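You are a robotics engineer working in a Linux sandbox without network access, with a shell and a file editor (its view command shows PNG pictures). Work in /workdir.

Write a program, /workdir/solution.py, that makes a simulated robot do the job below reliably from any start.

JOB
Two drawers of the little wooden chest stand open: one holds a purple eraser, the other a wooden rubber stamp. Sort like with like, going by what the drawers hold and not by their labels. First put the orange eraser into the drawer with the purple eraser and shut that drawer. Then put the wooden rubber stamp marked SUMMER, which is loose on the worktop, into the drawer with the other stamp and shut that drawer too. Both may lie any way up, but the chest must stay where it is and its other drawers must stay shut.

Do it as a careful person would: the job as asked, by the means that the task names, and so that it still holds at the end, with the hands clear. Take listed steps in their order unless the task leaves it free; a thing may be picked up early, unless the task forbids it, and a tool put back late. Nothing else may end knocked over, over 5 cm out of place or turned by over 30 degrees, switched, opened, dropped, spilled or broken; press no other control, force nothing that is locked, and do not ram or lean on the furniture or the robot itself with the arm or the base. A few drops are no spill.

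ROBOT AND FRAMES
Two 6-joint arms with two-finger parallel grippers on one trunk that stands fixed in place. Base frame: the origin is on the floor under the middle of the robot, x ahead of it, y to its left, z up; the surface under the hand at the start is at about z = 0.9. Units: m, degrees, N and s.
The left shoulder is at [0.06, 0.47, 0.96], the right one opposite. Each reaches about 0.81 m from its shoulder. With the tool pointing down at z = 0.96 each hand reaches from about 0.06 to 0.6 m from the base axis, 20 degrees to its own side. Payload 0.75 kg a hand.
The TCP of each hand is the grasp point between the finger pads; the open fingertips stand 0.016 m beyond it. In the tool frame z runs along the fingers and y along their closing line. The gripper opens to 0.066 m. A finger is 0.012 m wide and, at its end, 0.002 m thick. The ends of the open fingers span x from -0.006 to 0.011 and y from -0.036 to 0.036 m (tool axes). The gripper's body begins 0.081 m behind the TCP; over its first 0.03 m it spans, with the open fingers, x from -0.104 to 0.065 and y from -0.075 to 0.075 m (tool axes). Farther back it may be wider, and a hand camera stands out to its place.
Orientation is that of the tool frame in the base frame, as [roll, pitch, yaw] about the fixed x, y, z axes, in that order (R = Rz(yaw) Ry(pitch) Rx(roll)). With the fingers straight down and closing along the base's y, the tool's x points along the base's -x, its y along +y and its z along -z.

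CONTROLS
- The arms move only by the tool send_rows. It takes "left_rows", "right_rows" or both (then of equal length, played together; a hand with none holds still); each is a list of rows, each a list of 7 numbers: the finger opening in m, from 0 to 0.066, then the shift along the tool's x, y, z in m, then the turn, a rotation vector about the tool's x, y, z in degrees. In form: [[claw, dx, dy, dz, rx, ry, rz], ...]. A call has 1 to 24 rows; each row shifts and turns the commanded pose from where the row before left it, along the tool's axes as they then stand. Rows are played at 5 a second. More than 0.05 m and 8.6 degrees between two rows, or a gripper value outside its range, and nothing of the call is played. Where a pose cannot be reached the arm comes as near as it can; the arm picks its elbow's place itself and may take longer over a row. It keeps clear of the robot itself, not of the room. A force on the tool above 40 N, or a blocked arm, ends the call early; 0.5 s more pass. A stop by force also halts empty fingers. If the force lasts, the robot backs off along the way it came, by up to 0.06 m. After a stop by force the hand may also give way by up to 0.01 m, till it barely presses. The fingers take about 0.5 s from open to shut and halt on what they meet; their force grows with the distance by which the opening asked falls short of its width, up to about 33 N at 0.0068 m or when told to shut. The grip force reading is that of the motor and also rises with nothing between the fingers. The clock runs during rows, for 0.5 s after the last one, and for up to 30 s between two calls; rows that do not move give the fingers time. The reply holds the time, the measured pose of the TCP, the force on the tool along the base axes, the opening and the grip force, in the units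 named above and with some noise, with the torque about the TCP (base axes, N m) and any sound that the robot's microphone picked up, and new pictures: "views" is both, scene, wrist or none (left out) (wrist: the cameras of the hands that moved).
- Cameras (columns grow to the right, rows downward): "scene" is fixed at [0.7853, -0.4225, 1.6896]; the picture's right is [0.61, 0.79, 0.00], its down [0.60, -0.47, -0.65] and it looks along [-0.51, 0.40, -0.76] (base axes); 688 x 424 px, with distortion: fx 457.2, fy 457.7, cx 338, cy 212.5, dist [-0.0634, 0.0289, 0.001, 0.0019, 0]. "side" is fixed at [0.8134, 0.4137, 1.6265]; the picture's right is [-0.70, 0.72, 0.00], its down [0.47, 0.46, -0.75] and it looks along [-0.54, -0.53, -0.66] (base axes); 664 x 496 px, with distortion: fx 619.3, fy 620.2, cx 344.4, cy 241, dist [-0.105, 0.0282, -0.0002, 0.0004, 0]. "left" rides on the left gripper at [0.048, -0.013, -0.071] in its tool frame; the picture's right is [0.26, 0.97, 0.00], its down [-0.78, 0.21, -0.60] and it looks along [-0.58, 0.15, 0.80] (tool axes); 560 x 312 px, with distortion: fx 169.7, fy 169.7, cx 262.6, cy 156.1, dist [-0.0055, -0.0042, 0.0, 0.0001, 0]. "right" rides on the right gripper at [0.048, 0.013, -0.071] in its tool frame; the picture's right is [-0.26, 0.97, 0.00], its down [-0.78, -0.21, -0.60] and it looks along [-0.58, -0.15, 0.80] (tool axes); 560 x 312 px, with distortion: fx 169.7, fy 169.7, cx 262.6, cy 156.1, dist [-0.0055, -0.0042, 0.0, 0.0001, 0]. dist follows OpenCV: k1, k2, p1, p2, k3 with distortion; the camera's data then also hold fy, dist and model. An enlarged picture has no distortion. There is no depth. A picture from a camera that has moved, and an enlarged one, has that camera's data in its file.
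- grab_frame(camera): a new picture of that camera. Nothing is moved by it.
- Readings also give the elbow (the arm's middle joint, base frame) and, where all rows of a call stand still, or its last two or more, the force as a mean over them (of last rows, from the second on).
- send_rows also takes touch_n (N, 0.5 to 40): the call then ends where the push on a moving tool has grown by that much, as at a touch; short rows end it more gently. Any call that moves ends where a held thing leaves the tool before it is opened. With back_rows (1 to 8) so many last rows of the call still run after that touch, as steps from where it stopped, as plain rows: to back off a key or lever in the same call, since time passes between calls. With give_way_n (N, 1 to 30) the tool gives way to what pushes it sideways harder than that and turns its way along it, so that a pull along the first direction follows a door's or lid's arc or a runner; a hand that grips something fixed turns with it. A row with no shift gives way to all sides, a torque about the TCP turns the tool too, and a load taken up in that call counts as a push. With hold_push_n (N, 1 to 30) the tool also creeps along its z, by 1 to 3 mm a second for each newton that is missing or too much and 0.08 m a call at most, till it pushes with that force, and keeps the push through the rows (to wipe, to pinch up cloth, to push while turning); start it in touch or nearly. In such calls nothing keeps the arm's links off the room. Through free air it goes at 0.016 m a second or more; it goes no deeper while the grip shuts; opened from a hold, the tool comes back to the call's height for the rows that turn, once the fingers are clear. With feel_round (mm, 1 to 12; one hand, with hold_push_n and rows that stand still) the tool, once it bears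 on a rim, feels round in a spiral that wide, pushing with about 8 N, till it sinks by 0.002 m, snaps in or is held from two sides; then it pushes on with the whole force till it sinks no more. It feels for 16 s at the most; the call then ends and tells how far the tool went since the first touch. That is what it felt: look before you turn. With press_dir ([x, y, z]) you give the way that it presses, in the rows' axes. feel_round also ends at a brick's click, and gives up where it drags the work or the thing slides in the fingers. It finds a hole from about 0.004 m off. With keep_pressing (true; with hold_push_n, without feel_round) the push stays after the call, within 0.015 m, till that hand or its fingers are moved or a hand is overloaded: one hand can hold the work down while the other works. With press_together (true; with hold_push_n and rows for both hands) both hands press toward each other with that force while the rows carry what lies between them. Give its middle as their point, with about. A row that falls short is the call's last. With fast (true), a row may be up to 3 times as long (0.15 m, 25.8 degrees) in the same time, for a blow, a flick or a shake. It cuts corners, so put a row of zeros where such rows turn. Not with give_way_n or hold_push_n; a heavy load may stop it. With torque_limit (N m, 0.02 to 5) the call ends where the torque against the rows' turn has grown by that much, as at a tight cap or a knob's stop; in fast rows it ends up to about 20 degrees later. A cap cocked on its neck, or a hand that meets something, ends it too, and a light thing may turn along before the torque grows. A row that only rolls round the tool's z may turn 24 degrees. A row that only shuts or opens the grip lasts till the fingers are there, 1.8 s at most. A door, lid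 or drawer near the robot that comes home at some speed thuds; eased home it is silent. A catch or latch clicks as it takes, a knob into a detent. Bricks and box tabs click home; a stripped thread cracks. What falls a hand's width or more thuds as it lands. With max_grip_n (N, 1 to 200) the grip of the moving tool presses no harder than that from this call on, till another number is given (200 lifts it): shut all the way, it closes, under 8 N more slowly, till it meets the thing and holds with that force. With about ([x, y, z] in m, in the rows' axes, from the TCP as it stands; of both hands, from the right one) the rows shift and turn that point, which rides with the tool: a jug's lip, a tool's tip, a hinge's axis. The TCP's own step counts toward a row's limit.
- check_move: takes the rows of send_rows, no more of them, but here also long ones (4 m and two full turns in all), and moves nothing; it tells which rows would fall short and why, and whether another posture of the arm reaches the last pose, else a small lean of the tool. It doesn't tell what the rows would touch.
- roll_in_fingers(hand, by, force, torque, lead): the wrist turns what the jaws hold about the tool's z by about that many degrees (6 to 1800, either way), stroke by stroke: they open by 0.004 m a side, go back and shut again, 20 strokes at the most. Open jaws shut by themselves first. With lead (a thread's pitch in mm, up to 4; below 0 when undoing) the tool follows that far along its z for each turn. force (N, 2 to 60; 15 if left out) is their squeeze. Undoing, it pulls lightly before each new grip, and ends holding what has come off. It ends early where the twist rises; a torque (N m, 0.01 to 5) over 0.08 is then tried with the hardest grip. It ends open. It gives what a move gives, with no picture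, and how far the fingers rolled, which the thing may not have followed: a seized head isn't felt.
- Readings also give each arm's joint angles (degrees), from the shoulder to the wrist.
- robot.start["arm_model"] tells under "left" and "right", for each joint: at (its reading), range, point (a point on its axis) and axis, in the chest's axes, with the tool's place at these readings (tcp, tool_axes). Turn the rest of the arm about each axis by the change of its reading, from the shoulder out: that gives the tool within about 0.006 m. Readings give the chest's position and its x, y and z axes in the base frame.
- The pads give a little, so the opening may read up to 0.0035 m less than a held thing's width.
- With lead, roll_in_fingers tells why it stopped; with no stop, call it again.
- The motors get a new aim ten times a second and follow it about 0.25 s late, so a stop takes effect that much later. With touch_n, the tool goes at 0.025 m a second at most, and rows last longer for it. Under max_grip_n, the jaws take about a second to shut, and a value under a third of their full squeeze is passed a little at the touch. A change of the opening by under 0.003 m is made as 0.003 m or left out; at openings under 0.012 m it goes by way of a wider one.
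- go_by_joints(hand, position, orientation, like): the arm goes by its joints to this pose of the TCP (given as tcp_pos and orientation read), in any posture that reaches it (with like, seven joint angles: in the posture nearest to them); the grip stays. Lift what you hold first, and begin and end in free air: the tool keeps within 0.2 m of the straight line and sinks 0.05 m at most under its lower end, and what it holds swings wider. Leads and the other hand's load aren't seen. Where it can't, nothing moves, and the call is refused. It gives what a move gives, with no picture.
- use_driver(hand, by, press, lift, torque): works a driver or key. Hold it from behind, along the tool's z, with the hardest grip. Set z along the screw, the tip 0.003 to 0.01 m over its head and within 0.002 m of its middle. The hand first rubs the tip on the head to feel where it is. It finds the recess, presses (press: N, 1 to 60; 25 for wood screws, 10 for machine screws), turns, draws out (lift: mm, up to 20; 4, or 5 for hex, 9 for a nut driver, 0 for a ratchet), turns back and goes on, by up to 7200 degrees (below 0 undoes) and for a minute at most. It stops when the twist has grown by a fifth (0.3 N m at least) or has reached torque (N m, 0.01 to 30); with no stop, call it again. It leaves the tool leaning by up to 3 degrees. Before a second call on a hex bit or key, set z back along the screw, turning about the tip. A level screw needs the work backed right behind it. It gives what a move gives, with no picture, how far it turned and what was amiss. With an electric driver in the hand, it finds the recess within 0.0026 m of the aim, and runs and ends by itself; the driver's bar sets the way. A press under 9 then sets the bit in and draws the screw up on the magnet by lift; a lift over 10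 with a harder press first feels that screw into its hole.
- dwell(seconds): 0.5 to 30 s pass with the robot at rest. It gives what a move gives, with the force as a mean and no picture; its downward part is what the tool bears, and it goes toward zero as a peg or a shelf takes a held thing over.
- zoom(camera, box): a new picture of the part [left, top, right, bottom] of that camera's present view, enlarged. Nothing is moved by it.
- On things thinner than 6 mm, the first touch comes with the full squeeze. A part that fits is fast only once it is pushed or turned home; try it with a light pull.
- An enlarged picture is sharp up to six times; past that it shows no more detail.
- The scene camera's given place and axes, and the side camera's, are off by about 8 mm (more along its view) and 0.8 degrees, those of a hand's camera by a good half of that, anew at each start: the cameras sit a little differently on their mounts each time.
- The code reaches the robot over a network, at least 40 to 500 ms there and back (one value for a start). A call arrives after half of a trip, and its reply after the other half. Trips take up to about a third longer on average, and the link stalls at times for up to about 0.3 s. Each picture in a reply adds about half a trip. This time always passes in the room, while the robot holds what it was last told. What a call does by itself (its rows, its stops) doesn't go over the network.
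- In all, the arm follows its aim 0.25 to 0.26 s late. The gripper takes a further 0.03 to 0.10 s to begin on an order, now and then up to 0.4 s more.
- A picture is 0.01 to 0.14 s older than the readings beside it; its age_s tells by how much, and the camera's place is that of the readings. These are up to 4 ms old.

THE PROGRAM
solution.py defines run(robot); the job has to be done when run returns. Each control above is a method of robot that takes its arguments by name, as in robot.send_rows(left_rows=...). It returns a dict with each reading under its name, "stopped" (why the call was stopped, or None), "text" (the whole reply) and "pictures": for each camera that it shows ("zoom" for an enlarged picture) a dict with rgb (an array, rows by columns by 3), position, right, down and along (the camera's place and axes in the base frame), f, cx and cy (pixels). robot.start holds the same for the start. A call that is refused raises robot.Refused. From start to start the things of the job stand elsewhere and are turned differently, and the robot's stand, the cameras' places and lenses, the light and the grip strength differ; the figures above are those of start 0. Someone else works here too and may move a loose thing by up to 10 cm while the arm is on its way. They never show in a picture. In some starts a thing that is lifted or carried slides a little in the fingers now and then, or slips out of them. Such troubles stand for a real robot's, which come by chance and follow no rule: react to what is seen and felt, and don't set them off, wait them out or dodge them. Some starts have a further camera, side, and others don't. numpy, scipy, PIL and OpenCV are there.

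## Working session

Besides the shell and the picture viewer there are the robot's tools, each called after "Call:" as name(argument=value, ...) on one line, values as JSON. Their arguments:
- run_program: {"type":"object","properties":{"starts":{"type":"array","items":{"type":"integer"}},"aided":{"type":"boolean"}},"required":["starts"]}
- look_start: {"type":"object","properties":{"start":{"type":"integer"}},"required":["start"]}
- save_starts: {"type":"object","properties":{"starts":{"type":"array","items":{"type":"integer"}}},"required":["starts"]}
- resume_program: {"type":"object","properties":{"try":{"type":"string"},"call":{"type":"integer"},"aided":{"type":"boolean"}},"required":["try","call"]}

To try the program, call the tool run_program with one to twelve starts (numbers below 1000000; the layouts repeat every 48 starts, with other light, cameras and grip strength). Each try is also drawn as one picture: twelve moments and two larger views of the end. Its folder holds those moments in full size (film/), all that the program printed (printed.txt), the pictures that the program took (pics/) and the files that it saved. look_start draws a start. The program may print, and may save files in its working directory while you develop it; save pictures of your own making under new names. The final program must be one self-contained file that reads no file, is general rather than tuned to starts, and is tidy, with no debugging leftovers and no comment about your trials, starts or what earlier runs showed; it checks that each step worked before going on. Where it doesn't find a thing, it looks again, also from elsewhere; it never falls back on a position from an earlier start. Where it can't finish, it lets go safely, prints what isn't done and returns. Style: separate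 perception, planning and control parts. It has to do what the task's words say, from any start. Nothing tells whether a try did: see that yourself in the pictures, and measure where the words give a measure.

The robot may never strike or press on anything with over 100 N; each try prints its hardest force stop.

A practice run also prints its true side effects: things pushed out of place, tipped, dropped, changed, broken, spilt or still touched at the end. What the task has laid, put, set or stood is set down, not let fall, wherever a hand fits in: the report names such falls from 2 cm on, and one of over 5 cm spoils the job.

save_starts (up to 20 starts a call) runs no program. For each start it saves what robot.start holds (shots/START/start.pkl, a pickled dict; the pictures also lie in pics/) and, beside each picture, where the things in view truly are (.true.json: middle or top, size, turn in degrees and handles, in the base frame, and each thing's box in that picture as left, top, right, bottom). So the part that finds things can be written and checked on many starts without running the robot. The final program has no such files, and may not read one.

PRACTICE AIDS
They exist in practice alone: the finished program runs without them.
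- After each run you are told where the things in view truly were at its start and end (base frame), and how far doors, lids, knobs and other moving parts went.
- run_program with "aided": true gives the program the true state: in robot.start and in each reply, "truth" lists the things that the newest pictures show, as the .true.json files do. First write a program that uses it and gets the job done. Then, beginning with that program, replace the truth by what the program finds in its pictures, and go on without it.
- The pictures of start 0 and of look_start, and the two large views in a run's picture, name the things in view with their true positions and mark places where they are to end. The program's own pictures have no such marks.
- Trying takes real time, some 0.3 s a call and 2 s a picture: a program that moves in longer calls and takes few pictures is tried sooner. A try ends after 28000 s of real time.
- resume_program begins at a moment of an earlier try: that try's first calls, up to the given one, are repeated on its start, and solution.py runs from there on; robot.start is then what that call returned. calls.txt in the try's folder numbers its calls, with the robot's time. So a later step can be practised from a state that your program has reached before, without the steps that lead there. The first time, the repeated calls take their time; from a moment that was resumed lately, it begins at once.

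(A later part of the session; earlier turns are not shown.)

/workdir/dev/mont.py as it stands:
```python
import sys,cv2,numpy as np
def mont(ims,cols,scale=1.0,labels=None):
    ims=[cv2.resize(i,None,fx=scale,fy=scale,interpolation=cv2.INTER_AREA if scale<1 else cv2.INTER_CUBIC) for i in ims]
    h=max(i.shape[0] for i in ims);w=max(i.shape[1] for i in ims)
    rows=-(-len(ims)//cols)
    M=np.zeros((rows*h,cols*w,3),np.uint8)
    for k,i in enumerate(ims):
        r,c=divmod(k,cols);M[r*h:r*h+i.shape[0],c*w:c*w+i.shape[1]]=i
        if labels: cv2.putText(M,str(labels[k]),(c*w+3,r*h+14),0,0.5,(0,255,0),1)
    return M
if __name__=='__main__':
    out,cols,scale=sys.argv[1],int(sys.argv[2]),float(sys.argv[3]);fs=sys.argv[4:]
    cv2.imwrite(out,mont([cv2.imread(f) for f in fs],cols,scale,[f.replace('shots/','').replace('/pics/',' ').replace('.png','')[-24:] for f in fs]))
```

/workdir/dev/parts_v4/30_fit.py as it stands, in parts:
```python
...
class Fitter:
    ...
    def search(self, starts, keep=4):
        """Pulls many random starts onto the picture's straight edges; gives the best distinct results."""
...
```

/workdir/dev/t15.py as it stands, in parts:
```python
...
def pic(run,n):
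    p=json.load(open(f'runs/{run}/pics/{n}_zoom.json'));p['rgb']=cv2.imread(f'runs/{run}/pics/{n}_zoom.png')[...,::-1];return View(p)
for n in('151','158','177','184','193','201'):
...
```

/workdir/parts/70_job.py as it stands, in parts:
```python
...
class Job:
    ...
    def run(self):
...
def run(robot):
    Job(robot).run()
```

Call:
run_program(starts=[624,629,630,631,632,635,640,644,649,659,667,669], aided=false)

```text
start 624: the program ran to its end; ended at 298 s after 154 calls; force stops 0; side effects: none; picture: runs/042_start624/film.png
truly, at the start (base frame, m): eraser middle [0.448, -0.297, 0.906], turned -9.0 degrees; inside of the tags drawer top [0.521, -0.029, 0.958], turned -90.0 degrees; tags drawer middle [0.518, -0.029, 0.97], slid to 0.075 (shut 0.0, open 0.075); summer stamp middle [0.321, 0.223, 0.913], turned 38.0 degrees; inside of the gems drawer top [0.521, 0.05, 0.958], turned -90.0 degrees; gems drawer middle [0.518, 0.05, 0.97], slid to 0.075 (shut 0.0, open 0.075); foam square middle [0.533, 0.406, 0.901], turned -90.0 degrees; foam square middle [0.533, 0.393, 0.901], turned -90.0 degrees; foam square middle [0.533, 0.381, 0.901], turned -90.0 degrees; foam square middle [0.545, 0.406, 0.901], turned -90.0 degrees; foam square middle [0.533, 0.369, 0.901], turned -90.0 degrees; foam square middle [0.545, 0.393, 0.901], turned -90.0 degrees; foam square middle [0.545, 0.381, 0.901], turned -90.0 degrees; foam square middle [0.545, 0.369, 0.901], turned -90.0 degrees; foam square middle [0.558, 0.406, 0.901], turned -90.0 degrees; foam square middle [0.558, 0.393, 0.901], turned -90.0 degrees
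truly, at the end (base frame, m): eraser middle [0.579, -0.028, 0.964], turned 55.0 degrees; inside of the tags drawer top [0.598, -0.029, 0.958], turned -90.0 degrees; tags drawer middle [0.596, -0.029, 0.97], slid to 0.0003 (shut 0.0, open 0.075); summer stamp middle [0.58, 0.052, 0.971], turned -87.0 degrees; gems drawer middle [0.595, 0.05, 0.97], slid to -0.0 (shut 0.0, open 0.075); foam square middle [0.533, 0.406, 0.901], turned -90.0 degrees; foam square middle [0.533, 0.393, 0.901], turned -90.0 degrees; foam square middle [0.533, 0.381, 0.901], turned -90.0 degrees; foam square middle [0.533, 0.369, 0.901], turned -90.0 degrees; foam square middle [0.545, 0.406, 0.901], turned -90.0 degrees; foam square middle [0.545, 0.393, 0.901], turned -90.0 degrees; foam square middle [0.545, 0.381, 0.901], turned -90.0 degrees; foam square middle [0.545, 0.369, 0.901], turned -90.0 degrees; foam square middle [0.558, 0.406, 0.901], turned -90.0 degrees; foam square middle [0.558, 0.393, 0.901], turned -90.0 degrees; foam square middle [0.545, 0.356, 0.901], turned -90.0 degrees
truly, parts that move: tags drawer slides from 0 (shut) to 75 (open) mm: 75 at the start, -0 to 75 on the way, 0.3 at the end; gems drawer slides from 0 (shut) to 75 (open) mm: 75 at the start, -0 to 75 on the way, -0 at the end; buttons drawer slides from 0 (shut) to 75 (open) mm: 0 at the start, 0 to 0 on the way, 0 at the end; spares drawer slides from 0 (shut) to 75 (open) mm: 0 at the start, 0 to 0 on the way, 0 at the end; scraps drawer slides from 0 (shut) to 75 (open) mm: 0 at the start, 0 to 0 on the way, 0 at the end; studs drawer slides from 0 (shut) to 75 (open) mm: 0 at the start, 0 to 0 on the way, 0 at the end; top middle drawer unit drawer slides from 0 (shut) to 475 (open) mm: 0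 at the start, 0 to 0 on the way, 0 at the end; top right drawer unit drawer slides from 0 (shut) to 475 (open) mm: 0 at the start, 0 to 0 on the way, 0 at the end
Done: put the orange eraser with the purple eraser
Done: shut the purple eraser's drawer
Done: put the SUMMER stamp with the other stamp
Done: shut the other stamp's drawer

start 629: the program ran to its end; ended at 406 s after 197 calls; force stops 0; side effects: none; picture: runs/042_start629/film.png
truly, at the start (base frame, m): eraser middle [0.522, -0.294, 0.906], turned 50.0 degrees; inside of the tags drawer top [0.521, -0.129, 0.958], turned -90.0 degrees; tags drawer middle [0.518, -0.129, 0.97], slid to 0.075 (shut 0.0, open 0.075); summer stamp middle [0.47, 0.028, 0.913], turned 167.0 degrees; inside of the gems drawer top [0.521, -0.05, 0.958], turned -90.0 degrees; gems drawer middle [0.518, -0.05, 0.97], slid to 0.075 (shut 0.0, open 0.075); eraser middle [0.54, -0.128, 0.964], turned -90.0 degrees; school stamp middle [0.54, -0.05, 0.971], turned -90.0 degrees; foam square middle [0.533, 0.306, 0.901], turned -90.0 degrees; foam square middle [0.533, 0.293, 0.901], turned -90.0 degrees; foam square middle [0.545, 0.306, 0.901], turned -90.0 degrees; foam square middle [0.533, 0.281, 0.901], turned -90.0 degrees; foam square middle [0.545, 0.293, 0.901], turned -90.0 degrees; foam square middle [0.558, 0.306, 0.901], turned -90.0 degrees; foam square middle [0.533, 0.268, 0.901], turned -90.0 degrees; foam square middle [0.545, 0.281, 0.901], turned -90.0 degrees
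truly, at the end (base frame, m): eraser middle [0.581, -0.123, 0.97], turned 42.0 degrees; inside of the tags drawer top [0.598, -0.127, 0.958], turned -90.0 degrees; tags drawer middle [0.595, -0.127, 0.97], slid to 0.0006 (shut 0.0, open 0.075); summer stamp middle [0.58, -0.045, 0.971], turned 93.0 degrees; inside of the gems drawer top [0.599, -0.048, 0.958], turned -90.0 degrees; gems drawer middle [0.596, -0.048, 0.97], slid to 0.0 (shut 0.0, open 0.075); foam square middle [0.533, 0.306, 0.901], turned -90.0 degrees; foam square middle [0.533, 0.293, 0.901], turned -90.0 degrees; foam square middle [0.545, 0.306, 0.901], turned -90.0 degrees; foam square middle [0.533, 0.281, 0.901], turned -90.0 degrees; foam square middle [0.545, 0.293, 0.901], turned -90.0 degrees; foam square middle [0.533, 0.268, 0.901], turned -90.0 degrees; foam square middle [0.558, 0.306, 0.901], turned -90.0 degrees; foam square middle [0.545, 0.281, 0.901], turned -90.0 degrees; foam square middle [0.558, 0.293, 0.901], turned -90.0 degrees; foam square middle [0.545, 0.268, 0.901], turned -90.0 degrees
truly, parts that move: tags drawer slides from 0 (shut) to 75 (open) mm: 75 at the start, -0 to 75 on the way, 0.6 at the end; gems drawer slides from 0 (shut) to 75 (open) mm: 75 at the start, -0 to 75 on the way, 0 at the end; spares drawer slides from 0 (shut) to 75 (open) mm: 0 at the start, 0 to 0 on the way, 0 at the end; buttons drawer slides from 0 (shut) to 75 (open) mm: 0 at the start, 0 to 0 on the way, 0 at the end; studs drawer slides from 0 (shut) to 75 (open) mm: 0 at the start, 0 to 0 on the way, 0 at the end; scraps drawer slides from 0 (shut) to 75 (open) mm: 0 at the start, 0 to 0 on the way, 0 at the end; second middle drawer unit drawer slides from 0 (shut) to 475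 (open) mm: 0 at the start, 0 to 0 on the way, 0 at the end
Done: put the orange eraser with the purple eraser
Done: shut the purple eraser's drawer
Done: put the SUMMER stamp with the other stamp
Trying again: the drawer isn't shut.
Done: shut the other stamp's drawer

start 630: the program ran to its end; ended at 363 s after 198 calls; force stops 1, the hardest at 40 N; side effects: none; picture: runs/042_start630/film.png
truly, at the start (base frame, m): eraser middle [0.405, -0.201, 0.906], turned 151.0 degrees; inside of the tags drawer top [0.521, -0.129, 0.958], turned -90.0 degrees; tags drawer middle [0.518, -0.129, 0.97], slid to 0.075 (shut 0.0, open 0.075); summer stamp middle [0.518, 0.125, 0.913], turned -26.0 degrees; inside of the gems drawer top [0.521, -0.05, 0.958], turned -90.0 degrees; gems drawer middle [0.518, -0.05, 0.97], slid to 0.075 (shut 0.0, open 0.075); eraser middle [0.54, -0.128, 0.964], turned -90.0 degrees; school stamp middle [0.54, -0.05, 0.971], turned -90.0 degrees; foam square middle [0.533, 0.306, 0.901], turned -90.0 degrees; foam square middle [0.533, 0.293, 0.901], turned -90.0 degrees; foam square middle [0.545, 0.306, 0.901], turned -90.0 degrees; foam square middle [0.533, 0.281, 0.901], turned -90.0 degrees; foam square middle [0.545, 0.293, 0.901], turned -90.0 degrees; foam square middle [0.558, 0.306, 0.901], turned -90.0 degrees; foam square middle [0.533, 0.268, 0.901], turned -90.0 degrees; foam square middle [0.545, 0.281, 0.901], turned -90.0 degrees
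truly, at the end (base frame, m): eraser middle [0.578, -0.125, 0.97], turned 47.0 degrees; inside of the tags drawer top [0.596, -0.128, 0.958], turned -91.0 degrees; tags drawer middle [0.593, -0.128, 0.97], slid to 0.0 (shut 0.0, open 0.075); summer stamp middle [0.584, -0.05, 0.971], turned 94.0 degrees; inside of the gems drawer top [0.597, -0.049, 0.958], turned -91.0 degrees; gems drawer middle [0.594, -0.049, 0.97], slid to 0.0 (shut 0.0, open 0.075); foam square middle [0.533, 0.306, 0.901], turned -90.0 degrees; foam square middle [0.533, 0.293, 0.901], turned -90.0 degrees; foam square middle [0.545, 0.306, 0.901], turned -90.0 degrees; foam square middle [0.533, 0.281, 0.901], turned -90.0 degrees; foam square middle [0.545, 0.293, 0.901], turned -90.0 degrees; foam square middle [0.533, 0.268, 0.901], turned -90.0 degrees; foam square middle [0.558, 0.306, 0.901], turned -90.0 degrees; foam square middle [0.545, 0.281, 0.901], turned -90.0 degrees; foam square middle [0.558, 0.293, 0.901], turned -90.0 degrees; foam square middle [0.545, 0.268, 0.901], turned -90.0 degrees
truly, parts that move: tags drawer slides from 0 (shut) to 75 (open) mm: 75 at the start, -0 to 75 on the way, 0 at the end; gems drawer slides from 0 (shut) to 75 (open) mm: 75 at the start, -0 to 75 on the way, 0 at the end; spares drawer slides from 0 (shut) to 75 (open) mm: 0 at the start, 0 to 0 on the way, 0 at the end; buttons drawer slides from 0 (shut) to 75 (open) mm: 0 at the start, 0 to 0 on the way, 0 at the end; studs drawer slides from 0 (shut) to 75 (open) mm: 0 at the start, 0 to 0 on the way, 0 at the end; scraps drawer slides from 0 (shut) to 75 (open) mm: 0 at the start, 0 to 0 on the way, 0 at the end
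Done: put the orange eraser with the purple eraser
Done: shut the purple eraser's drawer
Trying again: the left arm stopped in row 3 (left hand): the held thing left the tool.
Trying again: the right arm stopped in row 5 (right hand): the force on the tool passed its limit at 40 N (the readings are from after the stop).
Done: put the SUMMER stamp with the other stamp
Done: shut the other stamp's drawer

start 631: the program ran to its end; ended at 318 s after 176 calls; force stops 0; side effects: none; picture: runs/042_start631/film.png
truly, at the start (base frame, m): eraser middle [0.447, -0.313, 0.906], turned -138.0 degrees; inside of the tags drawer top [0.521, -0.129, 0.958], turned -90.0 degrees; tags drawer middle [0.518, -0.129, 0.97], slid to 0.075 (shut 0.0, open 0.075); summer stamp middle [0.474, 0.022, 0.913], turned -64.0 degrees; inside of the gems drawer top [0.521, -0.05, 0.958], turned -90.0 degrees; gems drawer middle [0.518, -0.05, 0.97], slid to 0.075 (shut 0.0, open 0.075); eraser middle [0.54, -0.128, 0.964], turned -90.0 degrees; school stamp middle [0.54, -0.05, 0.971], turned -90.0 degrees; foam square middle [0.533, 0.306, 0.901], turned -90.0 degrees; foam square middle [0.533, 0.293, 0.901], turned -90.0 degrees; foam square middle [0.545, 0.306, 0.901], turned -90.0 degrees; foam square middle [0.533, 0.281, 0.901], turned -90.0 degrees; foam square middle [0.545, 0.293, 0.901], turned -90.0 degrees; foam square middle [0.558, 0.306, 0.901], turned -90.0 degrees; foam square middle [0.533, 0.268, 0.901], turned -90.0 degrees; foam square middle [0.545, 0.281, 0.901], turned -90.0 degrees
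truly, at the end (base frame, m): eraser middle [0.575, -0.129, 0.964], turned -121.0 degrees; inside of the tags drawer top [0.595, -0.129, 0.958], turned -90.0 degrees; tags drawer middle [0.593, -0.129, 0.97], slid to 0.0 (shut 0.0, open 0.075); summer stamp middle [0.578, -0.05, 0.971], turned 89.0 degrees; inside of the gems drawer top [0.596, -0.051, 0.958], turned -90.0 degrees; gems drawer middle [0.593, -0.05, 0.97], slid to 0.0001 (shut 0.0, open 0.075); foam square middle [0.533, 0.306, 0.901], turned -90.0 degrees; foam square middle [0.533, 0.293, 0.901], turned -90.0 degrees; foam square middle [0.545, 0.306, 0.901], turned -90.0 degrees; foam square middle [0.533, 0.281, 0.901], turned -90.0 degrees; foam square middle [0.545, 0.293, 0.901], turned -90.0 degrees; foam square middle [0.533, 0.268, 0.901], turned -90.0 degrees; foam square middle [0.558, 0.306, 0.901], turned -90.0 degrees; foam square middle [0.545, 0.281, 0.901], turned -90.0 degrees; foam square middle [0.558, 0.293, 0.901], turned -90.0 degrees; foam square middle [0.545, 0.268, 0.901], turned -90.0 degrees
truly, parts that move: tags drawer slides from 0 (shut) to 75 (open) mm: 75 at the start, -0 to 75 on the way, 0 at the end; gems drawer slides from 0 (shut) to 75 (open) mm: 75 at the start, -0 to 75 on the way, 0.1 at the end; spares drawer slides from 0 (shut) to 75 (open) mm: 0 at the start, 0 to 0 on the way, 0 at the end; buttons drawer slides from 0 (shut) to 75 (open) mm: 0 at the start, 0 to 0 on the way, 0 at the end; studs drawer slides from 0 (shut) to 75 (open) mm: 0 at the start, 0 to 0 on the way, 0 at the end; scraps drawer slides from 0 (shut) to 75 (open) mm: 0 at the start, 0 to 0 on the way, 0 at the end
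Done: put the orange eraser with the purple eraser
Done: shut the purple eraser's drawer
Done: put the SUMMER stamp with the other stamp
Done: shut the other stamp's drawer

start 632: the program ran to its end; ended at 415 s after 186 calls; force stops 0; side effects: none; picture: runs/042_start632/film.png
truly, at the start (base frame, m): eraser middle [0.499, -0.109, 0.906], turned 102.0 degrees; inside of the tags drawer top [0.521, -0.029, 0.958], turned -90.0 degrees; tags drawer middle [0.518, -0.029, 0.97], slid to 0.075 (shut 0.0, open 0.075); summer stamp middle [0.362, 0.173, 0.913], turned 165.0 degrees; inside of the gems drawer top [0.521, 0.05, 0.958], turned -90.0 degrees; gems drawer middle [0.518, 0.05, 0.97], slid to 0.075 (shut 0.0, open 0.075); school stamp middle [0.54, 0.05, 0.971], turned -90.0 degrees; eraser middle [0.54, -0.028, 0.964], turned -90.0 degrees; buttons drawer middle [0.593, 0.129, 0.97], slid to 0.0 (shut 0.0, open 0.075); top right drawer unit drawer middle [0.477, -0.5, 0.779], slid to 0.0 (shut 0.0, open 0.475); trim chest middle [0.6, 0.05, 0.952], turned -90.0 degrees; studs drawer middle [0.593, 0.129, 0.92], slid to 0.0 (shut 0.0, open 0.075)
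truly, at the end (base frame, m): eraser middle [0.576, -0.027, 0.964], turned 55.0 degrees; inside of the tags drawer top [0.596, -0.027, 0.958], turned -89.0 degrees; tags drawer middle [0.593, -0.027, 0.97], slid to 0.0 (shut 0.0, open 0.075); summer stamp middle [0.565, 0.046, 0.975], turned 91.0 degrees; inside of the gems drawer top [0.594, 0.052, 0.958], turned -89.0 degrees; gems drawer middle [0.592, 0.052, 0.97], slid to 0.0005 (shut 0.0, open 0.075); foam square liner middle [0.57, 0.35, 0.9], turned -90.0 degrees; top right drawer unit drawer middle [0.477, -0.5, 0.779], slid to 0.0 (shut 0.0, open 0.475)
truly, parts that move: tags drawer slides from 0 (shut) to 75 (open) mm: 75 at the start, -0 to 75 on the way, 0 at the end; gems drawer slides from 0 (shut) to 75 (open) mm: 75 at the start, 0.4 to 75 on the way, 0.5 at the end; buttons drawer slides from 0 (shut) to 75 (open) mm: 0 at the start, 0 to 0 on the way, 0 at the end; top right drawer unit drawer slides from 0 (shut) to 475 (open) mm: 0 at the start, 0 to 0 on the way, 0 at the end; studs drawer slides from 0 (shut) to 75 (open) mm: 0 at the start, 0 to 0 on the way, 0 at the end; scraps drawer slides from 0 (shut) to 75 (open) mm: 0 at the start, 0 to 0 on the way, 0 at the end; top middle drawer unit drawer slides from 0 (shut) to 475 (open) mm: 0 at the start, 0 to 0 on the way, 0 at the end; spares drawer slides from 0 (shut) to 75 (open) mm: 0 at the start, 0 to 0 on the way, 0 at the end
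Done: put the orange eraser with the purple eraser
Done: shut the purple eraser's drawer
Done: put the SUMMER stamp with the other stamp
Done: shut the other stamp's drawer

start 635: the program ran to its end; ended at 282 s after 155 calls; force stops 0; side effects: none; picture: runs/042_start635/film.png
truly, at the start (base frame, m): eraser middle [0.355, -0.09, 0.906], turned 140.0 degrees; inside of the tags drawer top [0.521, -0.029, 0.958], turned -90.0 degrees; tags drawer middle [0.518, -0.029, 0.97], slid to 0.075 (shut 0.0, open 0.075); summer stamp middle [0.373, 0.226, 0.913], turned 43.0 degrees; inside of the gems drawer top [0.521, 0.05, 0.958], turned -90.0 degrees; gems drawer middle [0.518, 0.05, 0.97], slid to 0.075 (shut 0.0, open 0.075); school stamp middle [0.54, 0.05, 0.971], turned -90.0 degrees; buttons drawer middle [0.593, 0.129, 0.97], slid to 0.0 (shut 0.0, open 0.075); eraser middle [0.54, -0.028, 0.964], turned -90.0 degrees; studs drawer middle [0.593, 0.129, 0.92], slid to 0.0 (shut 0.0, open 0.075); trim chest middle [0.6, 0.05, 0.952], turned -90.0 degrees; foam square middle [0.558, 0.307, 0.901], turned -90.0 degrees; foam square middle [0.545, 0.331, 0.901], turned -90.0 degrees; foam square middle [0.57, 0.294, 0.901], turned -90.0 degrees; foam square middle [0.558, 0.319, 0.901], turned -90.0 degrees; foam square middle [0.545, 0.344, 0.901], turned -90.0 degrees
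truly, at the end (base frame, m): eraser middle [0.577, -0.024, 0.97], turned 47.0 degrees; inside of the tags drawer top [0.595, -0.028, 0.958], turned -90.0 degrees; tags drawer middle [0.593, -0.028, 0.97], slid to 0.0012 (shut 0.0, open 0.075); summer stamp middle [0.575, 0.048, 0.971], turned -101.0 degrees; inside of the gems drawer top [0.596, 0.051, 0.958], turned -90.0 degrees; gems drawer middle [0.593, 0.051, 0.97], slid to 0.0001 (shut 0.0, open 0.075); foam square middle [0.533, 0.406, 0.901], turned -90.0 degrees; foam square middle [0.533, 0.393, 0.901], turned -90.0 degrees; foam square middle [0.533, 0.381, 0.901], turned -90.0 degrees; foam square middle [0.533, 0.369, 0.901], turned -90.0 degrees; foam square middle [0.545, 0.406, 0.901], turned -90.0 degrees; foam square middle [0.545, 0.393, 0.901], turned -90.0 degrees; foam square middle [0.545, 0.381, 0.901], turned -90.0 degrees; foam square middle [0.545, 0.369, 0.901], turned -90.0 degrees; foam square middle [0.545, 0.356, 0.901], turned -90.0 degrees; foam square middle [0.558, 0.393, 0.901], turned -90.0 degrees
truly, parts that move: tags drawer slides from 0 (shut) to 75 (open) mm: 75 at the start, 1.2 to 75 on the way, 1.2 at the end; gems drawer slides from 0 (shut) to 75 (open) mm: 75 at the start, -0 to 75 on the way, 0.1 at the end; buttons drawer slides from 0 (shut) to 75 (open) mm: 0 at the start, 0 to 0 on the way, 0 at the end; studs drawer slides from 0 (shut) to 75 (open) mm: 0 at the start, 0 to 0 on the way, 0 at the end; scraps drawer slides from 0 (shut) to 75 (open) mm: 0 at the start, 0 to 0 on the way, 0 at the end; spares drawer slides from 0 (shut) to 75 (open) mm: 0 at the start, 0 to 0 on the way, 0 at the end; second middle drawer unit drawer slides from 0 (shut)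 to 475 (open) mm: 0 at the start, 0 to 0 on the way, 0 at the end
Done: put the orange eraser with the purple eraser
Done: shut the purple eraser's drawer
Done: put the SUMMER stamp with the other stamp
Done: shut the other stamp's drawer

start 640: the program ran to its end; ended at 324 s after 162 calls; force stops 0; side effects: none; picture: runs/042_start640/film.png
truly, at the start (base frame, m): eraser middle [0.476, -0.316, 0.906], turned 33.0 degrees; inside of the tags drawer top [0.521, -0.179, 0.958], turned -90.0 degrees; tags drawer middle [0.518, -0.179, 0.97], slid to 0.075 (shut 0.0, open 0.075); summer stamp middle [0.414, -0.008, 0.913], turned 26.0 degrees; inside of the gems drawer top [0.521, -0.1, 0.958], turned -90.0 degrees; gems drawer middle [0.518, -0.1, 0.97], slid to 0.075 (shut 0.0, open 0.075); eraser middle [0.54, -0.178, 0.964], turned -90.0 degrees; school stamp middle [0.54, -0.1, 0.971], turned -90.0 degrees; foam square middle [0.533, 0.256, 0.901], turned -90.0 degrees; foam square middle [0.533, 0.243, 0.901], turned -90.0 degrees; foam square middle [0.545, 0.256, 0.901], turned -90.0 degrees; foam square middle [0.533, 0.231, 0.901], turned -90.0 degrees; foam square middle [0.545, 0.243, 0.901], turned -90.0 degrees; foam square middle [0.558, 0.256, 0.901], turned -90.0 degrees; trim chest middle [0.6, -0.1, 0.952], turned -90.0 degrees; foam square middle [0.545, 0.231, 0.901], turned -90.0 degrees
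truly, at the end (base frame, m): eraser middle [0.582, -0.175, 0.97], turned 45.0 degrees; tags drawer middle [0.597, -0.178, 0.97], slid to 0.0001 (shut 0.0, open 0.075); summer stamp middle [0.586, -0.097, 0.971], turned 91.0 degrees; gems drawer middle [0.597, -0.1, 0.97], slid to 0.0 (shut 0.0, open 0.075); foam square middle [0.533, 0.256, 0.901], turned -90.0 degrees; foam square middle [0.533, 0.243, 0.901], turned -90.0 degrees; foam square middle [0.545, 0.256, 0.901], turned -90.0 degrees
truly, parts that move: tags drawer slides from 0 (shut) to 75 (open) mm: 75 at the start, -0 to 75 on the way, 0.1 at the end; gems drawer slides from 0 (shut) to 75 (open) mm: 75 at the start, -0 to 75 on the way, 0 at the end; spares drawer slides from 0 (shut) to 75 (open) mm: 0 at the start, 0 to 0 on the way, 0 at the end; buttons drawer slides from 0 (shut) to 75 (open) mm: 0 at the start, 0 to 0 on the way, 0 at the end; studs drawer slides from 0 (shut) to 75 (open) mm: 0 at the start, 0 to 0 on the way, 0 at the end; top middle drawer unit drawer slides from 0 (shut) to 475 (open) mm: 0 at the start, 0 to 0 on the way, 0 at the end; scraps drawer slides from 0 (shut) to 75 (open) mm: 0 at the start, 0 to 0 on the way, 0 at the end
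Done: put the orange eraser with the purple eraser
Done: shut the purple eraser's drawer
Trying again: the SUMMER stamp isn't where it was.
Done: put the SUMMER stamp with the other stamp
Done: shut the other stamp's drawer

start 644: the program ran to its end; ended at 288 s after 147 calls; force stops 0; side effects: none; picture: runs/042_start644/film.png
truly, at the start (base frame, m): eraser middle [0.384, -0.195, 0.906], turned 45.0 degrees; inside of the tags drawer top [0.521, -0.029, 0.958], turned -90.0 degrees; tags drawer middle [0.518, -0.029, 0.97], slid to 0.075 (shut 0.0, open 0.075); summer stamp middle [0.461, 0.244, 0.913], turned -74.0 degrees; inside of the gems drawer top [0.521, 0.05, 0.958], turned -90.0 degrees; gems drawer middle [0.518, 0.05, 0.97], slid to 0.075 (shut 0.0, open 0.075); eraser middle [0.54, -0.028, 0.964], turned -90.0 degrees; school stamp middle [0.54, 0.05, 0.971], turned -90.0 degrees; buttons drawer middle [0.593, 0.129, 0.97], slid to 0.0 (shut 0.0, open 0.075); trim chest middle [0.6, 0.05, 0.952], turned -90.0 degrees; studs drawer middle [0.593, 0.129, 0.92], slid to 0.0 (shut 0.0, open 0.075)
truly, at the end (base frame, m): eraser middle [0.582, -0.025, 0.97], turned 43.0 degrees; inside of the tags drawer top [0.599, -0.029, 0.958], turned -89.0 degrees; tags drawer middle [0.597, -0.029, 0.97], slid to 0.0 (shut 0.0, open 0.075); summer stamp middle [0.585, 0.045, 0.971], turned -93.0 degrees; inside of the gems drawer top [0.598, 0.05, 0.958], turned -89.0 degrees; gems drawer middle [0.596, 0.05, 0.97], slid to 0.0 (shut 0.0, open 0.075); foam square middle [0.533, 0.406, 0.901], turned -90.0 degrees; foam square middle [0.533, 0.393, 0.901], turned -90.0 degrees; foam square middle [0.533, 0.381, 0.901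], turned -90.0 degrees; foam square middle [0.533, 0.368, 0.901], turned -90.0 degrees; foam square middle [0.545, 0.406, 0.901], turned -90.0 degrees; foam square middle [0.545, 0.393, 0.901], turned -90.0 degrees; foam square middle [0.545, 0.381, 0.901], turned -90.0 degrees; foam square middle [0.545, 0.368, 0.901], turned -90.0 degrees; foam square middle [0.558, 0.406, 0.901], turned -90.0 degrees; foam square middle [0.558, 0.393, 0.901], turned -90.0 degrees
truly, parts that move: tags drawer slides from 0 (shut) to 75 (open) mm: 75 at the start, -0 to 75 on the way, 0 at the end; gems drawer slides from 0 (shut) to 75 (open) mm: 75 at the start, 0 to 75 on the way, 0 at the end; buttons drawer slides from 0 (shut) to 75 (open) mm: 0 at the start, 0 to 0 on the way, 0 at the end; studs drawer slides from 0 (shut) to 75 (open) mm: 0 at the start, 0 to 0 on the way, 0 at the end; spares drawer slides from 0 (shut) to 75 (open) mm: 0 at the start, 0 to 0 on the way, 0 at the end; top right drawer unit drawer slides from 0 (shut) to 475 (open) mm: 0 at the start, 0 to 0 on the way, 0 at the end; scraps drawer slides from 0 (shut) to 75 (open) mm: 0 at the start, 0 to 0 on the way, 0 at the end; second middle drawer unit drawer slides from 0 (shut) to 475 (open) mm: 0 at the start, 0 to 0 on the way, 0 at the end
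Done: put the orange eraser with the purple eraser
Done: shut the purple eraser's drawer
Done: put the SUMMER stamp with the other stamp
Done: shut the other stamp's drawer

start 649: the program ran to its end; ended at 373 s after 191 calls; force stops 0; side effects: none; picture: runs/042_start649/film.png
truly, at the start (base frame, m): eraser middle [0.361, -0.135, 0.906], turned 87.0 degrees; tags drawer middle [0.518, -0.029, 0.97], slid to 0.075 (shut 0.0, open 0.075); summer stamp middle [0.472, 0.197, 0.913], turned -137.0 degrees; gems drawer middle [0.518, 0.05, 0.97], slid to 0.075 (shut 0.0, open 0.075); foam square middle [0.533, 0.369, 0.901], turned -90.0 degrees; foam square middle [0.545, 0.331, 0.901], turned -90.0 degrees; foam square liner middle [0.57, 0.35, 0.9], turned -90.0 degrees; foam square middle [0.558, 0.307, 0.901], turned -90.0 degrees; foam square middle [0.57, 0.294, 0.901], turned -90.0 degrees
truly, at the end (base frame, m): eraser middle [0.583, -0.025, 0.97], turned 42.0 degrees; tags drawer middle [0.598, -0.027, 0.97], slid to 0.0 (shut 0.0, open 0.075); summer stamp middle [0.585, 0.047, 0.971], turned 88.0 degrees; gems drawer middle [0.597, 0.051, 0.97], slid to 0.0001 (shut 0.0, open 0.075); foam square middle [0.545, 0.331, 0.901], turned -90.0 degrees; foam square liner middle [0.57, 0.35, 0.9], turned -90.0 degrees; foam square middle [0.558, 0.307, 0.901], turned -90.0 degrees; top right drawer unit drawer middle [0.477, -0.5, 0.779], slid to 0.0 (shut 0.0, open 0.475); foam square middle [0.57, 0.294, 0.901], turned -90.0 degrees; foam square middle [0.582, 0.294, 0.901], turned -90.0 degrees
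truly, parts that move: tags drawer slides from 0 (shut) to 75 (open) mm: 75 at the start, -0 to 75 on the way, 0 at the end; gems drawer slides from 0 (shut) to 75 (open) mm: 75 at the start, -0 to 75 on the way, 0.1 at the end; buttons drawer slides from 0 (shut) to 75 (open) mm: 0 at the start, 0 to 0 on the way, 0 at the end; scraps drawer slides from 0 (shut) to 75 (open) mm: 0 at the start, 0 to 0 on the way, 0 at the end; top middle drawer unit drawer slides from 0 (shut) to 475 (open) mm: 0 at the start, 0 to 0 on the way, 0 at the end; spares drawer slides from 0 (shut) to 75 (open) mm: 0 at the start, 0 to 0 on the way, 0 at the end; studs drawer slides from 0 (shut) to 75 (open) mm: 0 at the start, 0 to 0 on the way, 0 at the end; second middle drawer unit drawer slides from 0 (shut) to 475 (open) mm: 0 at the start, 0 to 0 on the way, 0 at the end
Trying again: the right arm stopped in row 5 (right hand): the held thing left the tool.
Done: put the orange eraser with the purple eraser
Done: shut the purple eraser's drawer
Done: put the SUMMER stamp with the other stamp
Done: shut the other stamp's drawer

start 659: the program ran to its end; ended at 389 s after 189 calls; force stops 1, the hardest at 40 N; side effects: none; picture: runs/042_start659/film.png
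truly, at the start (base frame, m): eraser middle [0.437, -0.17, 0.906], turned 53.0 degrees; inside of the tags drawer top [0.571, 0.021, 0.958], turned -90.0 degrees; tags drawer middle [0.568, 0.021, 0.97], slid to 0.075 (shut 0.0, open 0.075); summer stamp middle [0.503, 0.154, 0.913], turned 168.0 degrees; inside of the gems drawer top [0.571, 0.1, 0.958], turned -90.0 degrees; gems drawer middle [0.568, 0.1, 0.97], slid to 0.075 (shut 0.0, open 0.075); school stamp middle [0.59, 0.1, 0.971], turned -90.0 degrees; eraser middle [0.59, 0.022, 0.964], turned -90.0 degrees; buttons drawer middle [0.643, 0.179, 0.97], slid to 0.0 (shut 0.0, open 0.075); top right drawer unit drawer middle [0.527, -0.45, 0.779], slid to 0.0 (shut 0.0, open 0.475)
truly, at the end (base frame, m): eraser middle [0.629, 0.019, 0.964], turned -56.0 degrees; inside of the tags drawer top [0.647, 0.02, 0.958], turned -90.0 degrees; tags drawer middle [0.645, 0.02, 0.97], slid to 0.0001 (shut 0.0, open 0.075); summer stamp middle [0.632, 0.098, 0.971], turned 95.0 degrees; inside of the gems drawer top [0.648, 0.098, 0.958], turned -90.0 degrees; gems drawer middle [0.645, 0.098, 0.97], slid to 0.0 (shut 0.0, open 0.075); foam square middle [0.583, 0.456, 0.901], turned -90.0 degrees; foam square middle [0.583, 0.443, 0.901], turned -90.0 degrees; foam square middle [0.583, 0.431, 0.901], turned -90.0 degrees; foam square middle [0.583, 0.419, 0.901], turned -90.0 degrees; foam square middle [0.595, 0.456, 0.901], turned -90.0 degrees; foam square middle [0.595, 0.443, 0.901], turned -90.0 degrees; foam square middle [0.595, 0.431, 0.901], turned -90.0 degrees; foam square middle [0.595, 0.419, 0.901], turned -90.0 degrees; foam square middle [0.595, 0.406, 0.901], turned -90.0 degrees; foam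 square middle [0.595, 0.394, 0.901], turned -90.0 degrees
truly, parts that move: tags drawer slides from 0 (shut) to 75 (open) mm: 75 at the start, -0 to 75 on the way, 0.1 at the end; gems drawer slides from 0 (shut) to 75 (open) mm: 75 at the start, -0 to 75 on the way, 0 at the end; buttons drawer slides from 0 (shut) to 75 (open) mm: 0 at the start, 0 to 0 on the way, 0 at the end; top right drawer unit drawer slides from 0 (shut) to 475 (open) mm: 0 at the start, 0 to 0 on the way, 0 at the end; studs drawer slides from 0 (shut) to 75 (open) mm: 0 at the start, 0 to 0 on the way, 0 at the end; top middle drawer unit drawer slides from 0 (shut) to 475 (open) mm: 0 at the start, 0 to 0 on the way, 0 at the end; spares drawer slides from 0 (shut) to 75 (open) mm: 0 at the start, 0 to 0 on the way, 0 at the end; scraps drawer slides from 0 (shut) to 75 (open) mm: 0 at the start, 0 to 0 on the way, 0 at the end
Trying again: the right arm stopped in row 4 (right hand): the force on the tool passed its limit at 40 N (the readings are from after the stop).
Trying again: the orange eraser sat badly in the hand.
Done: put the orange eraser with the purple eraser
Done: shut the purple eraser's drawer
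Done: put the SUMMER stamp with the other stamp
Done: shut the other stamp's drawer

start 667: the program ran to its end; ended at 282 s after 164 calls; force stops 0; side effects: none; picture: runs/042_start667/film.png
truly, at the start (base frame, m): eraser middle [0.369, -0.238, 0.906], turned 0.0 degrees; inside of the tags drawer top [0.571, -0.179, 0.958], turned -90.0 degrees; tags drawer middle [0.568, -0.179, 0.97], slid to 0.075 (shut 0.0, open 0.075); summer stamp middle [0.511, -0.083, 0.913], turned -176.0 degrees; inside of the gems drawer top [0.571, -0.1, 0.958], turned -90.0 degrees; gems drawer middle [0.568, -0.1, 0.97], slid to 0.075 (shut 0.0, open 0.075); eraser middle [0.59, -0.178, 0.964], turned -90.0 degrees; school stamp middle [0.59, -0.1, 0.971], turned -90.0 degrees; foam square middle [0.583, 0.256, 0.901], turned -90.0 degrees; foam square middle [0.583, 0.243, 0.901], turned -90.0 degrees; foam square middle [0.595, 0.256, 0.901], turned -90.0 degrees; top left drawer unit drawer middle [0.527, 0.55, 0.779], slid to 0.0 (shut 0.0, open 0.475)
truly, at the end (base frame, m): eraser middle [0.629, -0.178, 0.964], turned 53.0 degrees; tags drawer middle [0.646, -0.177, 0.97], slid to 0.0 (shut 0.0, open 0.075); summer stamp middle [0.635, -0.097, 0.971], turned -95.0 degrees; gems drawer middle [0.647, -0.099, 0.97], slid to -0.0 (shut 0.0, open 0.075)
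truly, parts that move: tags drawer slides from 0 (shut) to 75 (open) mm: 75 at the start, -0 to 75 on the way, 0 at the end; gems drawer slides from 0 (shut) to 75 (open) mm: 75 at the start, -0 to 75 on the way, -0 at the end; top left drawer unit drawer slides from 0 (shut) to 475 (open) mm: 0 at the start, 0 to 0 on the way, 0 at the end; spares drawer slides from 0 (shut) to 75 (open) mm: 0 at the start, 0 to 0 on the way, 0 at the end; buttons drawer slides from 0 (shut) to 75 (open) mm: 0 at the start, 0 to 0 on the way, 0 at the end; studs drawer slides from 0 (shut) to 75 (open) mm: 0 at the start, 0 to 0 on the way, 0 at the end; top middle drawer unit drawer slides from 0 (shut) to 475 (open) mm: 0 at the start, 0 to 0 on the way, 0 at the end; scraps drawer slides from 0 (shut) to 75 (open) mm: 0 at the start, 0 to 0 on the way, 0 at the end
Done: put the orange eraser with the purple eraser
Done: shut the purple eraser's drawer
Done: put the SUMMER stamp with the other stamp
Done: shut the other stamp's drawer

start 669: the program ran to its end; ended at 410 s after 203 calls; force stops 0; side effects: none; picture: runs/042_start669/film.png
truly, at the start (base frame, m): eraser middle [0.469, -0.17, 0.906], turned -76.0 degrees; inside of the tags drawer top [0.521, -0.129, 0.958], turned -90.0 degrees; tags drawer middle [0.518, -0.129, 0.97], slid to 0.075 (shut 0.0, open 0.075); summer stamp middle [0.552, 0.114, 0.913], turned 162.0 degrees; inside of the gems drawer top [0.521, -0.05, 0.958], turned -90.0 degrees; gems drawer middle [0.518, -0.05, 0.97], slid to 0.075 (shut 0.0, open 0.075); eraser middle [0.54, -0.128, 0.964], turned -90.0 degrees; school stamp middle [0.54, -0.05, 0.971], turned -90.0 degrees; foam square middle [0.533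, 0.306, 0.901], turned -90.0 degrees; foam square middle [0.533, 0.293, 0.901], turned -90.0 degrees; foam square middle [0.545, 0.306, 0.901], turned -90.0 degrees; foam square middle [0.533, 0.281, 0.901], turned -90.0 degrees; foam square middle [0.545, 0.293, 0.901], turned -90.0 degrees; foam square middle [0.558, 0.306, 0.901], turned -90.0 degrees; foam square middle [0.533, 0.268, 0.901], turned -90.0 degrees; foam square middle [0.545, 0.281, 0.901], turned -90.0 degrees
truly, at the end (base frame, m): eraser middle [0.579, -0.13, 0.97], turned 51.0 degrees; tags drawer middle [0.594, -0.13, 0.97], slid to 0.0 (shut 0.0, open 0.075); summer stamp middle [0.581, -0.052, 0.971], turned 87.0 degrees; gems drawer middle [0.593, -0.051, 0.97], slid to 0.0001 (shut 0.0, open 0.075); foam square middle [0.533, 0.306, 0.901], turned -90.0 degrees; foam square middle [0.533, 0.293, 0.901], turned -90.0 degrees; foam square middle [0.545, 0.306, 0.901], turned -90.0 degrees; foam square middle [0.533, 0.281, 0.901], turned -90.0 degrees; foam square middle [0.545, 0.293, 0.901], turned -90.0 degrees; foam square middle [0.533, 0.268, 0.901], turned -90.0 degrees; foam square middle [0.558, 0.306, 0.901], turned -90.0 degrees; foam square middle [0.545, 0.281, 0.901], turned -90.0 degrees; foam square middle [0.558, 0.293, 0.901], turned -90.0 degrees; foam square middle [0.545, 0.268, 0.901], turned -90.0 degrees; foam square middle [0.57, 0.306, 0.901], turned -90.0 degrees; foam square middle [0.558, 0.281, 0.901], turned -90.0 degrees
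truly, parts that move: tags drawer slides from 0 (shut) to 75 (open) mm: 75 at the start, -0 to 75 on the way, 0 at the end; gems drawer slides from 0 (shut) to 75 (open) mm: 75 at the start, -0 to 75 on the way, 0.1 at the end; scraps drawer slides from 0 (shut) to 75 (open) mm: 0 at the start, 0 to 0 on the way, 0 at the end; spares drawer slides from 0 (shut) to 75 (open) mm: 0 at the start, 0 to 0 on the way, 0 at the end; buttons drawer slides from 0 (shut) to 75 (open) mm: 0 at the start, 0 to 0 on the way, 0 at the end; studs drawer slides from 0 (shut) to 75 (open) mm: 0 at the start, 0 to 0 on the way, 0 at the end
Done: put the orange eraser with the purple eraser
Done: shut the purple eraser's drawer
Done: put the SUMMER stamp with the other stamp
Done: shut the other stamp's drawer
```

```bash
cd /workdir; ls runs/042_start632/pics/*.png | sed 's/.*\///;s/_zoom.png//' | tail -32 | tr '\n' ' '; echo; grep -n -B6 -A8 "go_by" runs/042_start659/calls.txt | sed -n 30,60p | cut -d- -f2- | tr '\n' ';'; echo; grep "go_by" runs/042_start630/calls.txt runs/042_start659/calls.txt; ls runs/042_start630/film runs/042_start659/film | tr '\n' ' '
```

```text
161 162 163 164 166 167 169 170 171 172 173 174 175 176 178 179 181 185 188 191 192 194 197 199 201 204 206 208 210 212 217 218 
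47 128.9 s send_rows;48 130.1 s send_rows;49 134.8 s send_rows;50 135.0 s zoom;51 135.5 s zoom;52 138.5 s send_rows;53 138.6 s zoom;54 139.1 s zoom;-;182 373.7 s zoom;183 376.1 s send_rows;184 378.8 s send_rows;185 382.6 s send_rows;186 382.7 s zoom;187 383.2 s zoom;188:188 384.4 s go_by_joints;189 388.9 s send_rows;
runs/042_start630/calls.txt:1 0.8 s go_by_joints
runs/042_start630/calls.txt:5 7.3 s go_by_joints
runs/042_start630/calls.txt:100 187.0 s go_by_joints
runs/042_start630/calls.txt:139 268.7 s go_by_joints
runs/042_start630/calls.txt:197 357.8 s go_by_joints
runs/042_start659/calls.txt:1 0.8 s go_by_joints
runs/042_start659/calls.txt:5 8.2 s go_by_joints
runs/042_start659/calls.txt:38 88.0 s go_by_joints
runs/042_start659/calls.txt:46 102.3 s go_by_joints
runs/042_start659/calls.txt:188 384.4 s go_by_joints
runs/042_start630/film: 00_0s.png 01_21s.png 02_59s.png 03_77s.png 04_95s.png 05_113s.png 06_138s.png 07_174s.png 08_216s.png 09_268s.png 10_320s.png 11_363s.png  runs/042_start659/film: 00_0s.png 01_22s.png 02_67s.png 03_78s.png 04_99s.png 05_148s.png 06_175s.png 07_216s.png 08_255s.png 09_289s.png 10_342s.png 11_389s.png 
```

View /workdir/runs/042_start632/film.png

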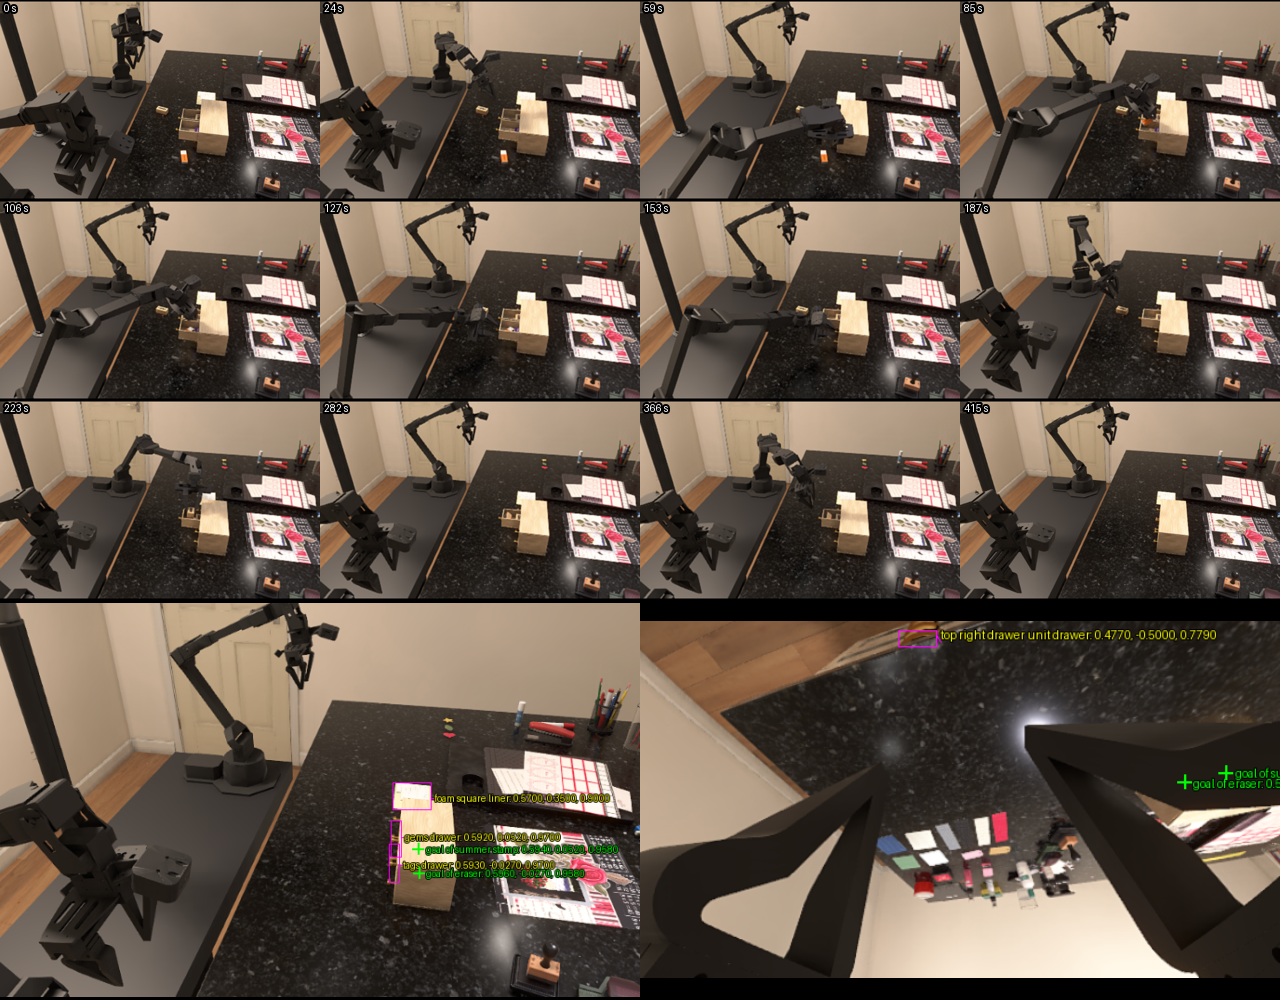

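```bash
cd /workdir && python - <<'EOF'
import glob,sys,cv2,re
sys.path.insert(0,'dev')
from mont import mont
def zooms(run):
    calls=[int(l.split()[0]) for l in open(f'runs/{run}/calls.txt') if l.strip().endswith('zoom')]
    fs=sorted(glob.glob(f'runs/{run}/pics/*_zoom.png'));assert len(fs)==len(calls),(len(fs),len(calls))
    return dict(zip(calls,fs))
ims=[];lab=[]
z=zooms('042_start632')
for c,f in z.items():
    if re.search('/(181|185|188|191)_',f):ims.append(cv2.imread(f));lab.append(f'632 call {c}')
for run,stop in(('042_start630',138),('042_start659',37)):
    z=zooms(run);cs=[c for c in z if c<stop][-2:]+[c for c in z if c>stop][:2]
    for c in cs:ims.append(cv2.imread(z[c]));lab.append(f'{run[-3:]} call {c}')
cv2.imwrite('/tmp/m.png',mont([cv2.resize(i,(560,312)) for i in ims],4,.62,lab))
EOF
sed -n 128,146p runs/042_start630/calls.txt | tr '\n' ';'; echo; sed -n 28,48p runs/042_start659/calls.txt | tr '\n' ';'
```

```text
128 253.2 s send_rows;129 254.4 s send_rows;130 255.6 s send_rows;131 256.8 s send_rows;132 258.0 s send_rows;133 259.2 s send_rows;134 260.8 s send_rows;135 262.0 s send_rows;136 265.0 s send_rows;137 265.1 s zoom;138 267.9 s send_rows;139 268.7 s go_by_joints;140 268.8 s zoom;141 274.9 s send_rows;142 275.0 s zoom;143 275.9 s zoom;144 277.8 s send_rows;145 277.9 s zoom;146 278.8 s zoom;
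28 70.1 s zoom;29 72.5 s send_rows;30 74.2 s send_rows;31 75.4 s send_rows;32 78.3 s send_rows;33 83.0 s send_rows;34 83.2 s zoom;35 84.2 s zoom;36 85.9 s send_rows;37 87.2 s send_rows;38 88.0 s go_by_joints;39 88.2 s zoom;40 92.6 s send_rows;41 92.8 s zoom;42 93.8 s zoom;43 96.8 s send_rows;44 98.7 s send_rows;45 101.4 s send_rows;46 102.3 s go_by_joints;47 128.9 s send_rows;48 130.1 s send_rows;
```

View /tmp/m.png

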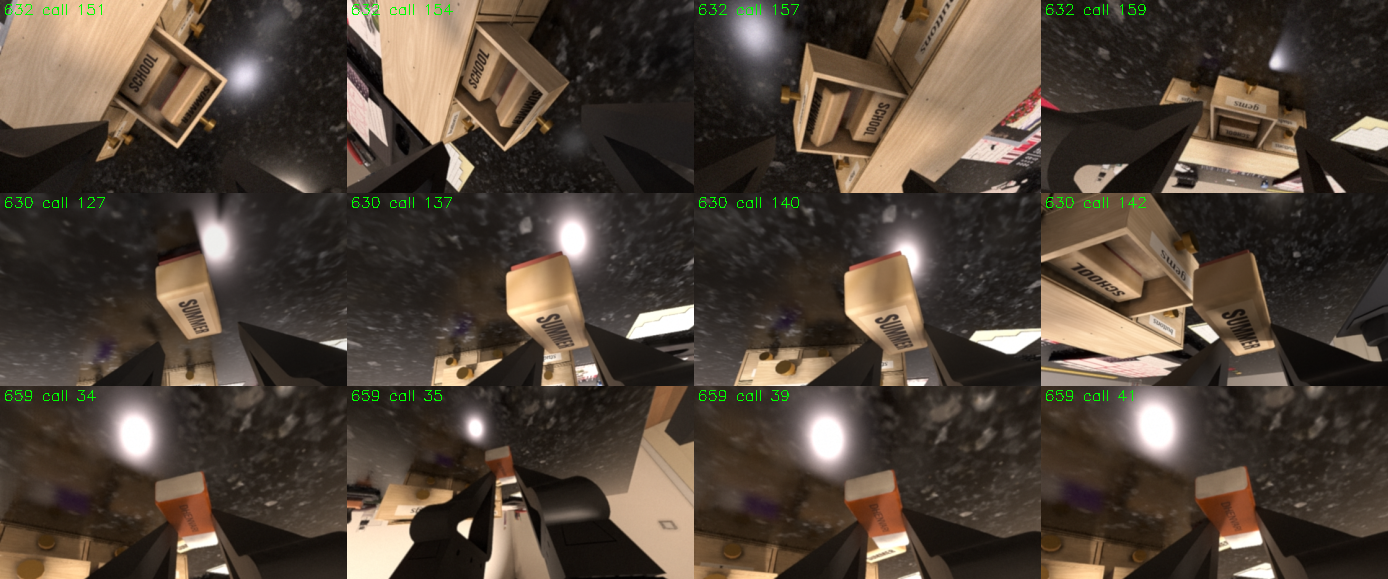

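```bash
cd /workdir && cmp solution.py runs/042_start669/solution.py && cmp solution.py dev/final_v5.py && echo same
```

```text
same
```

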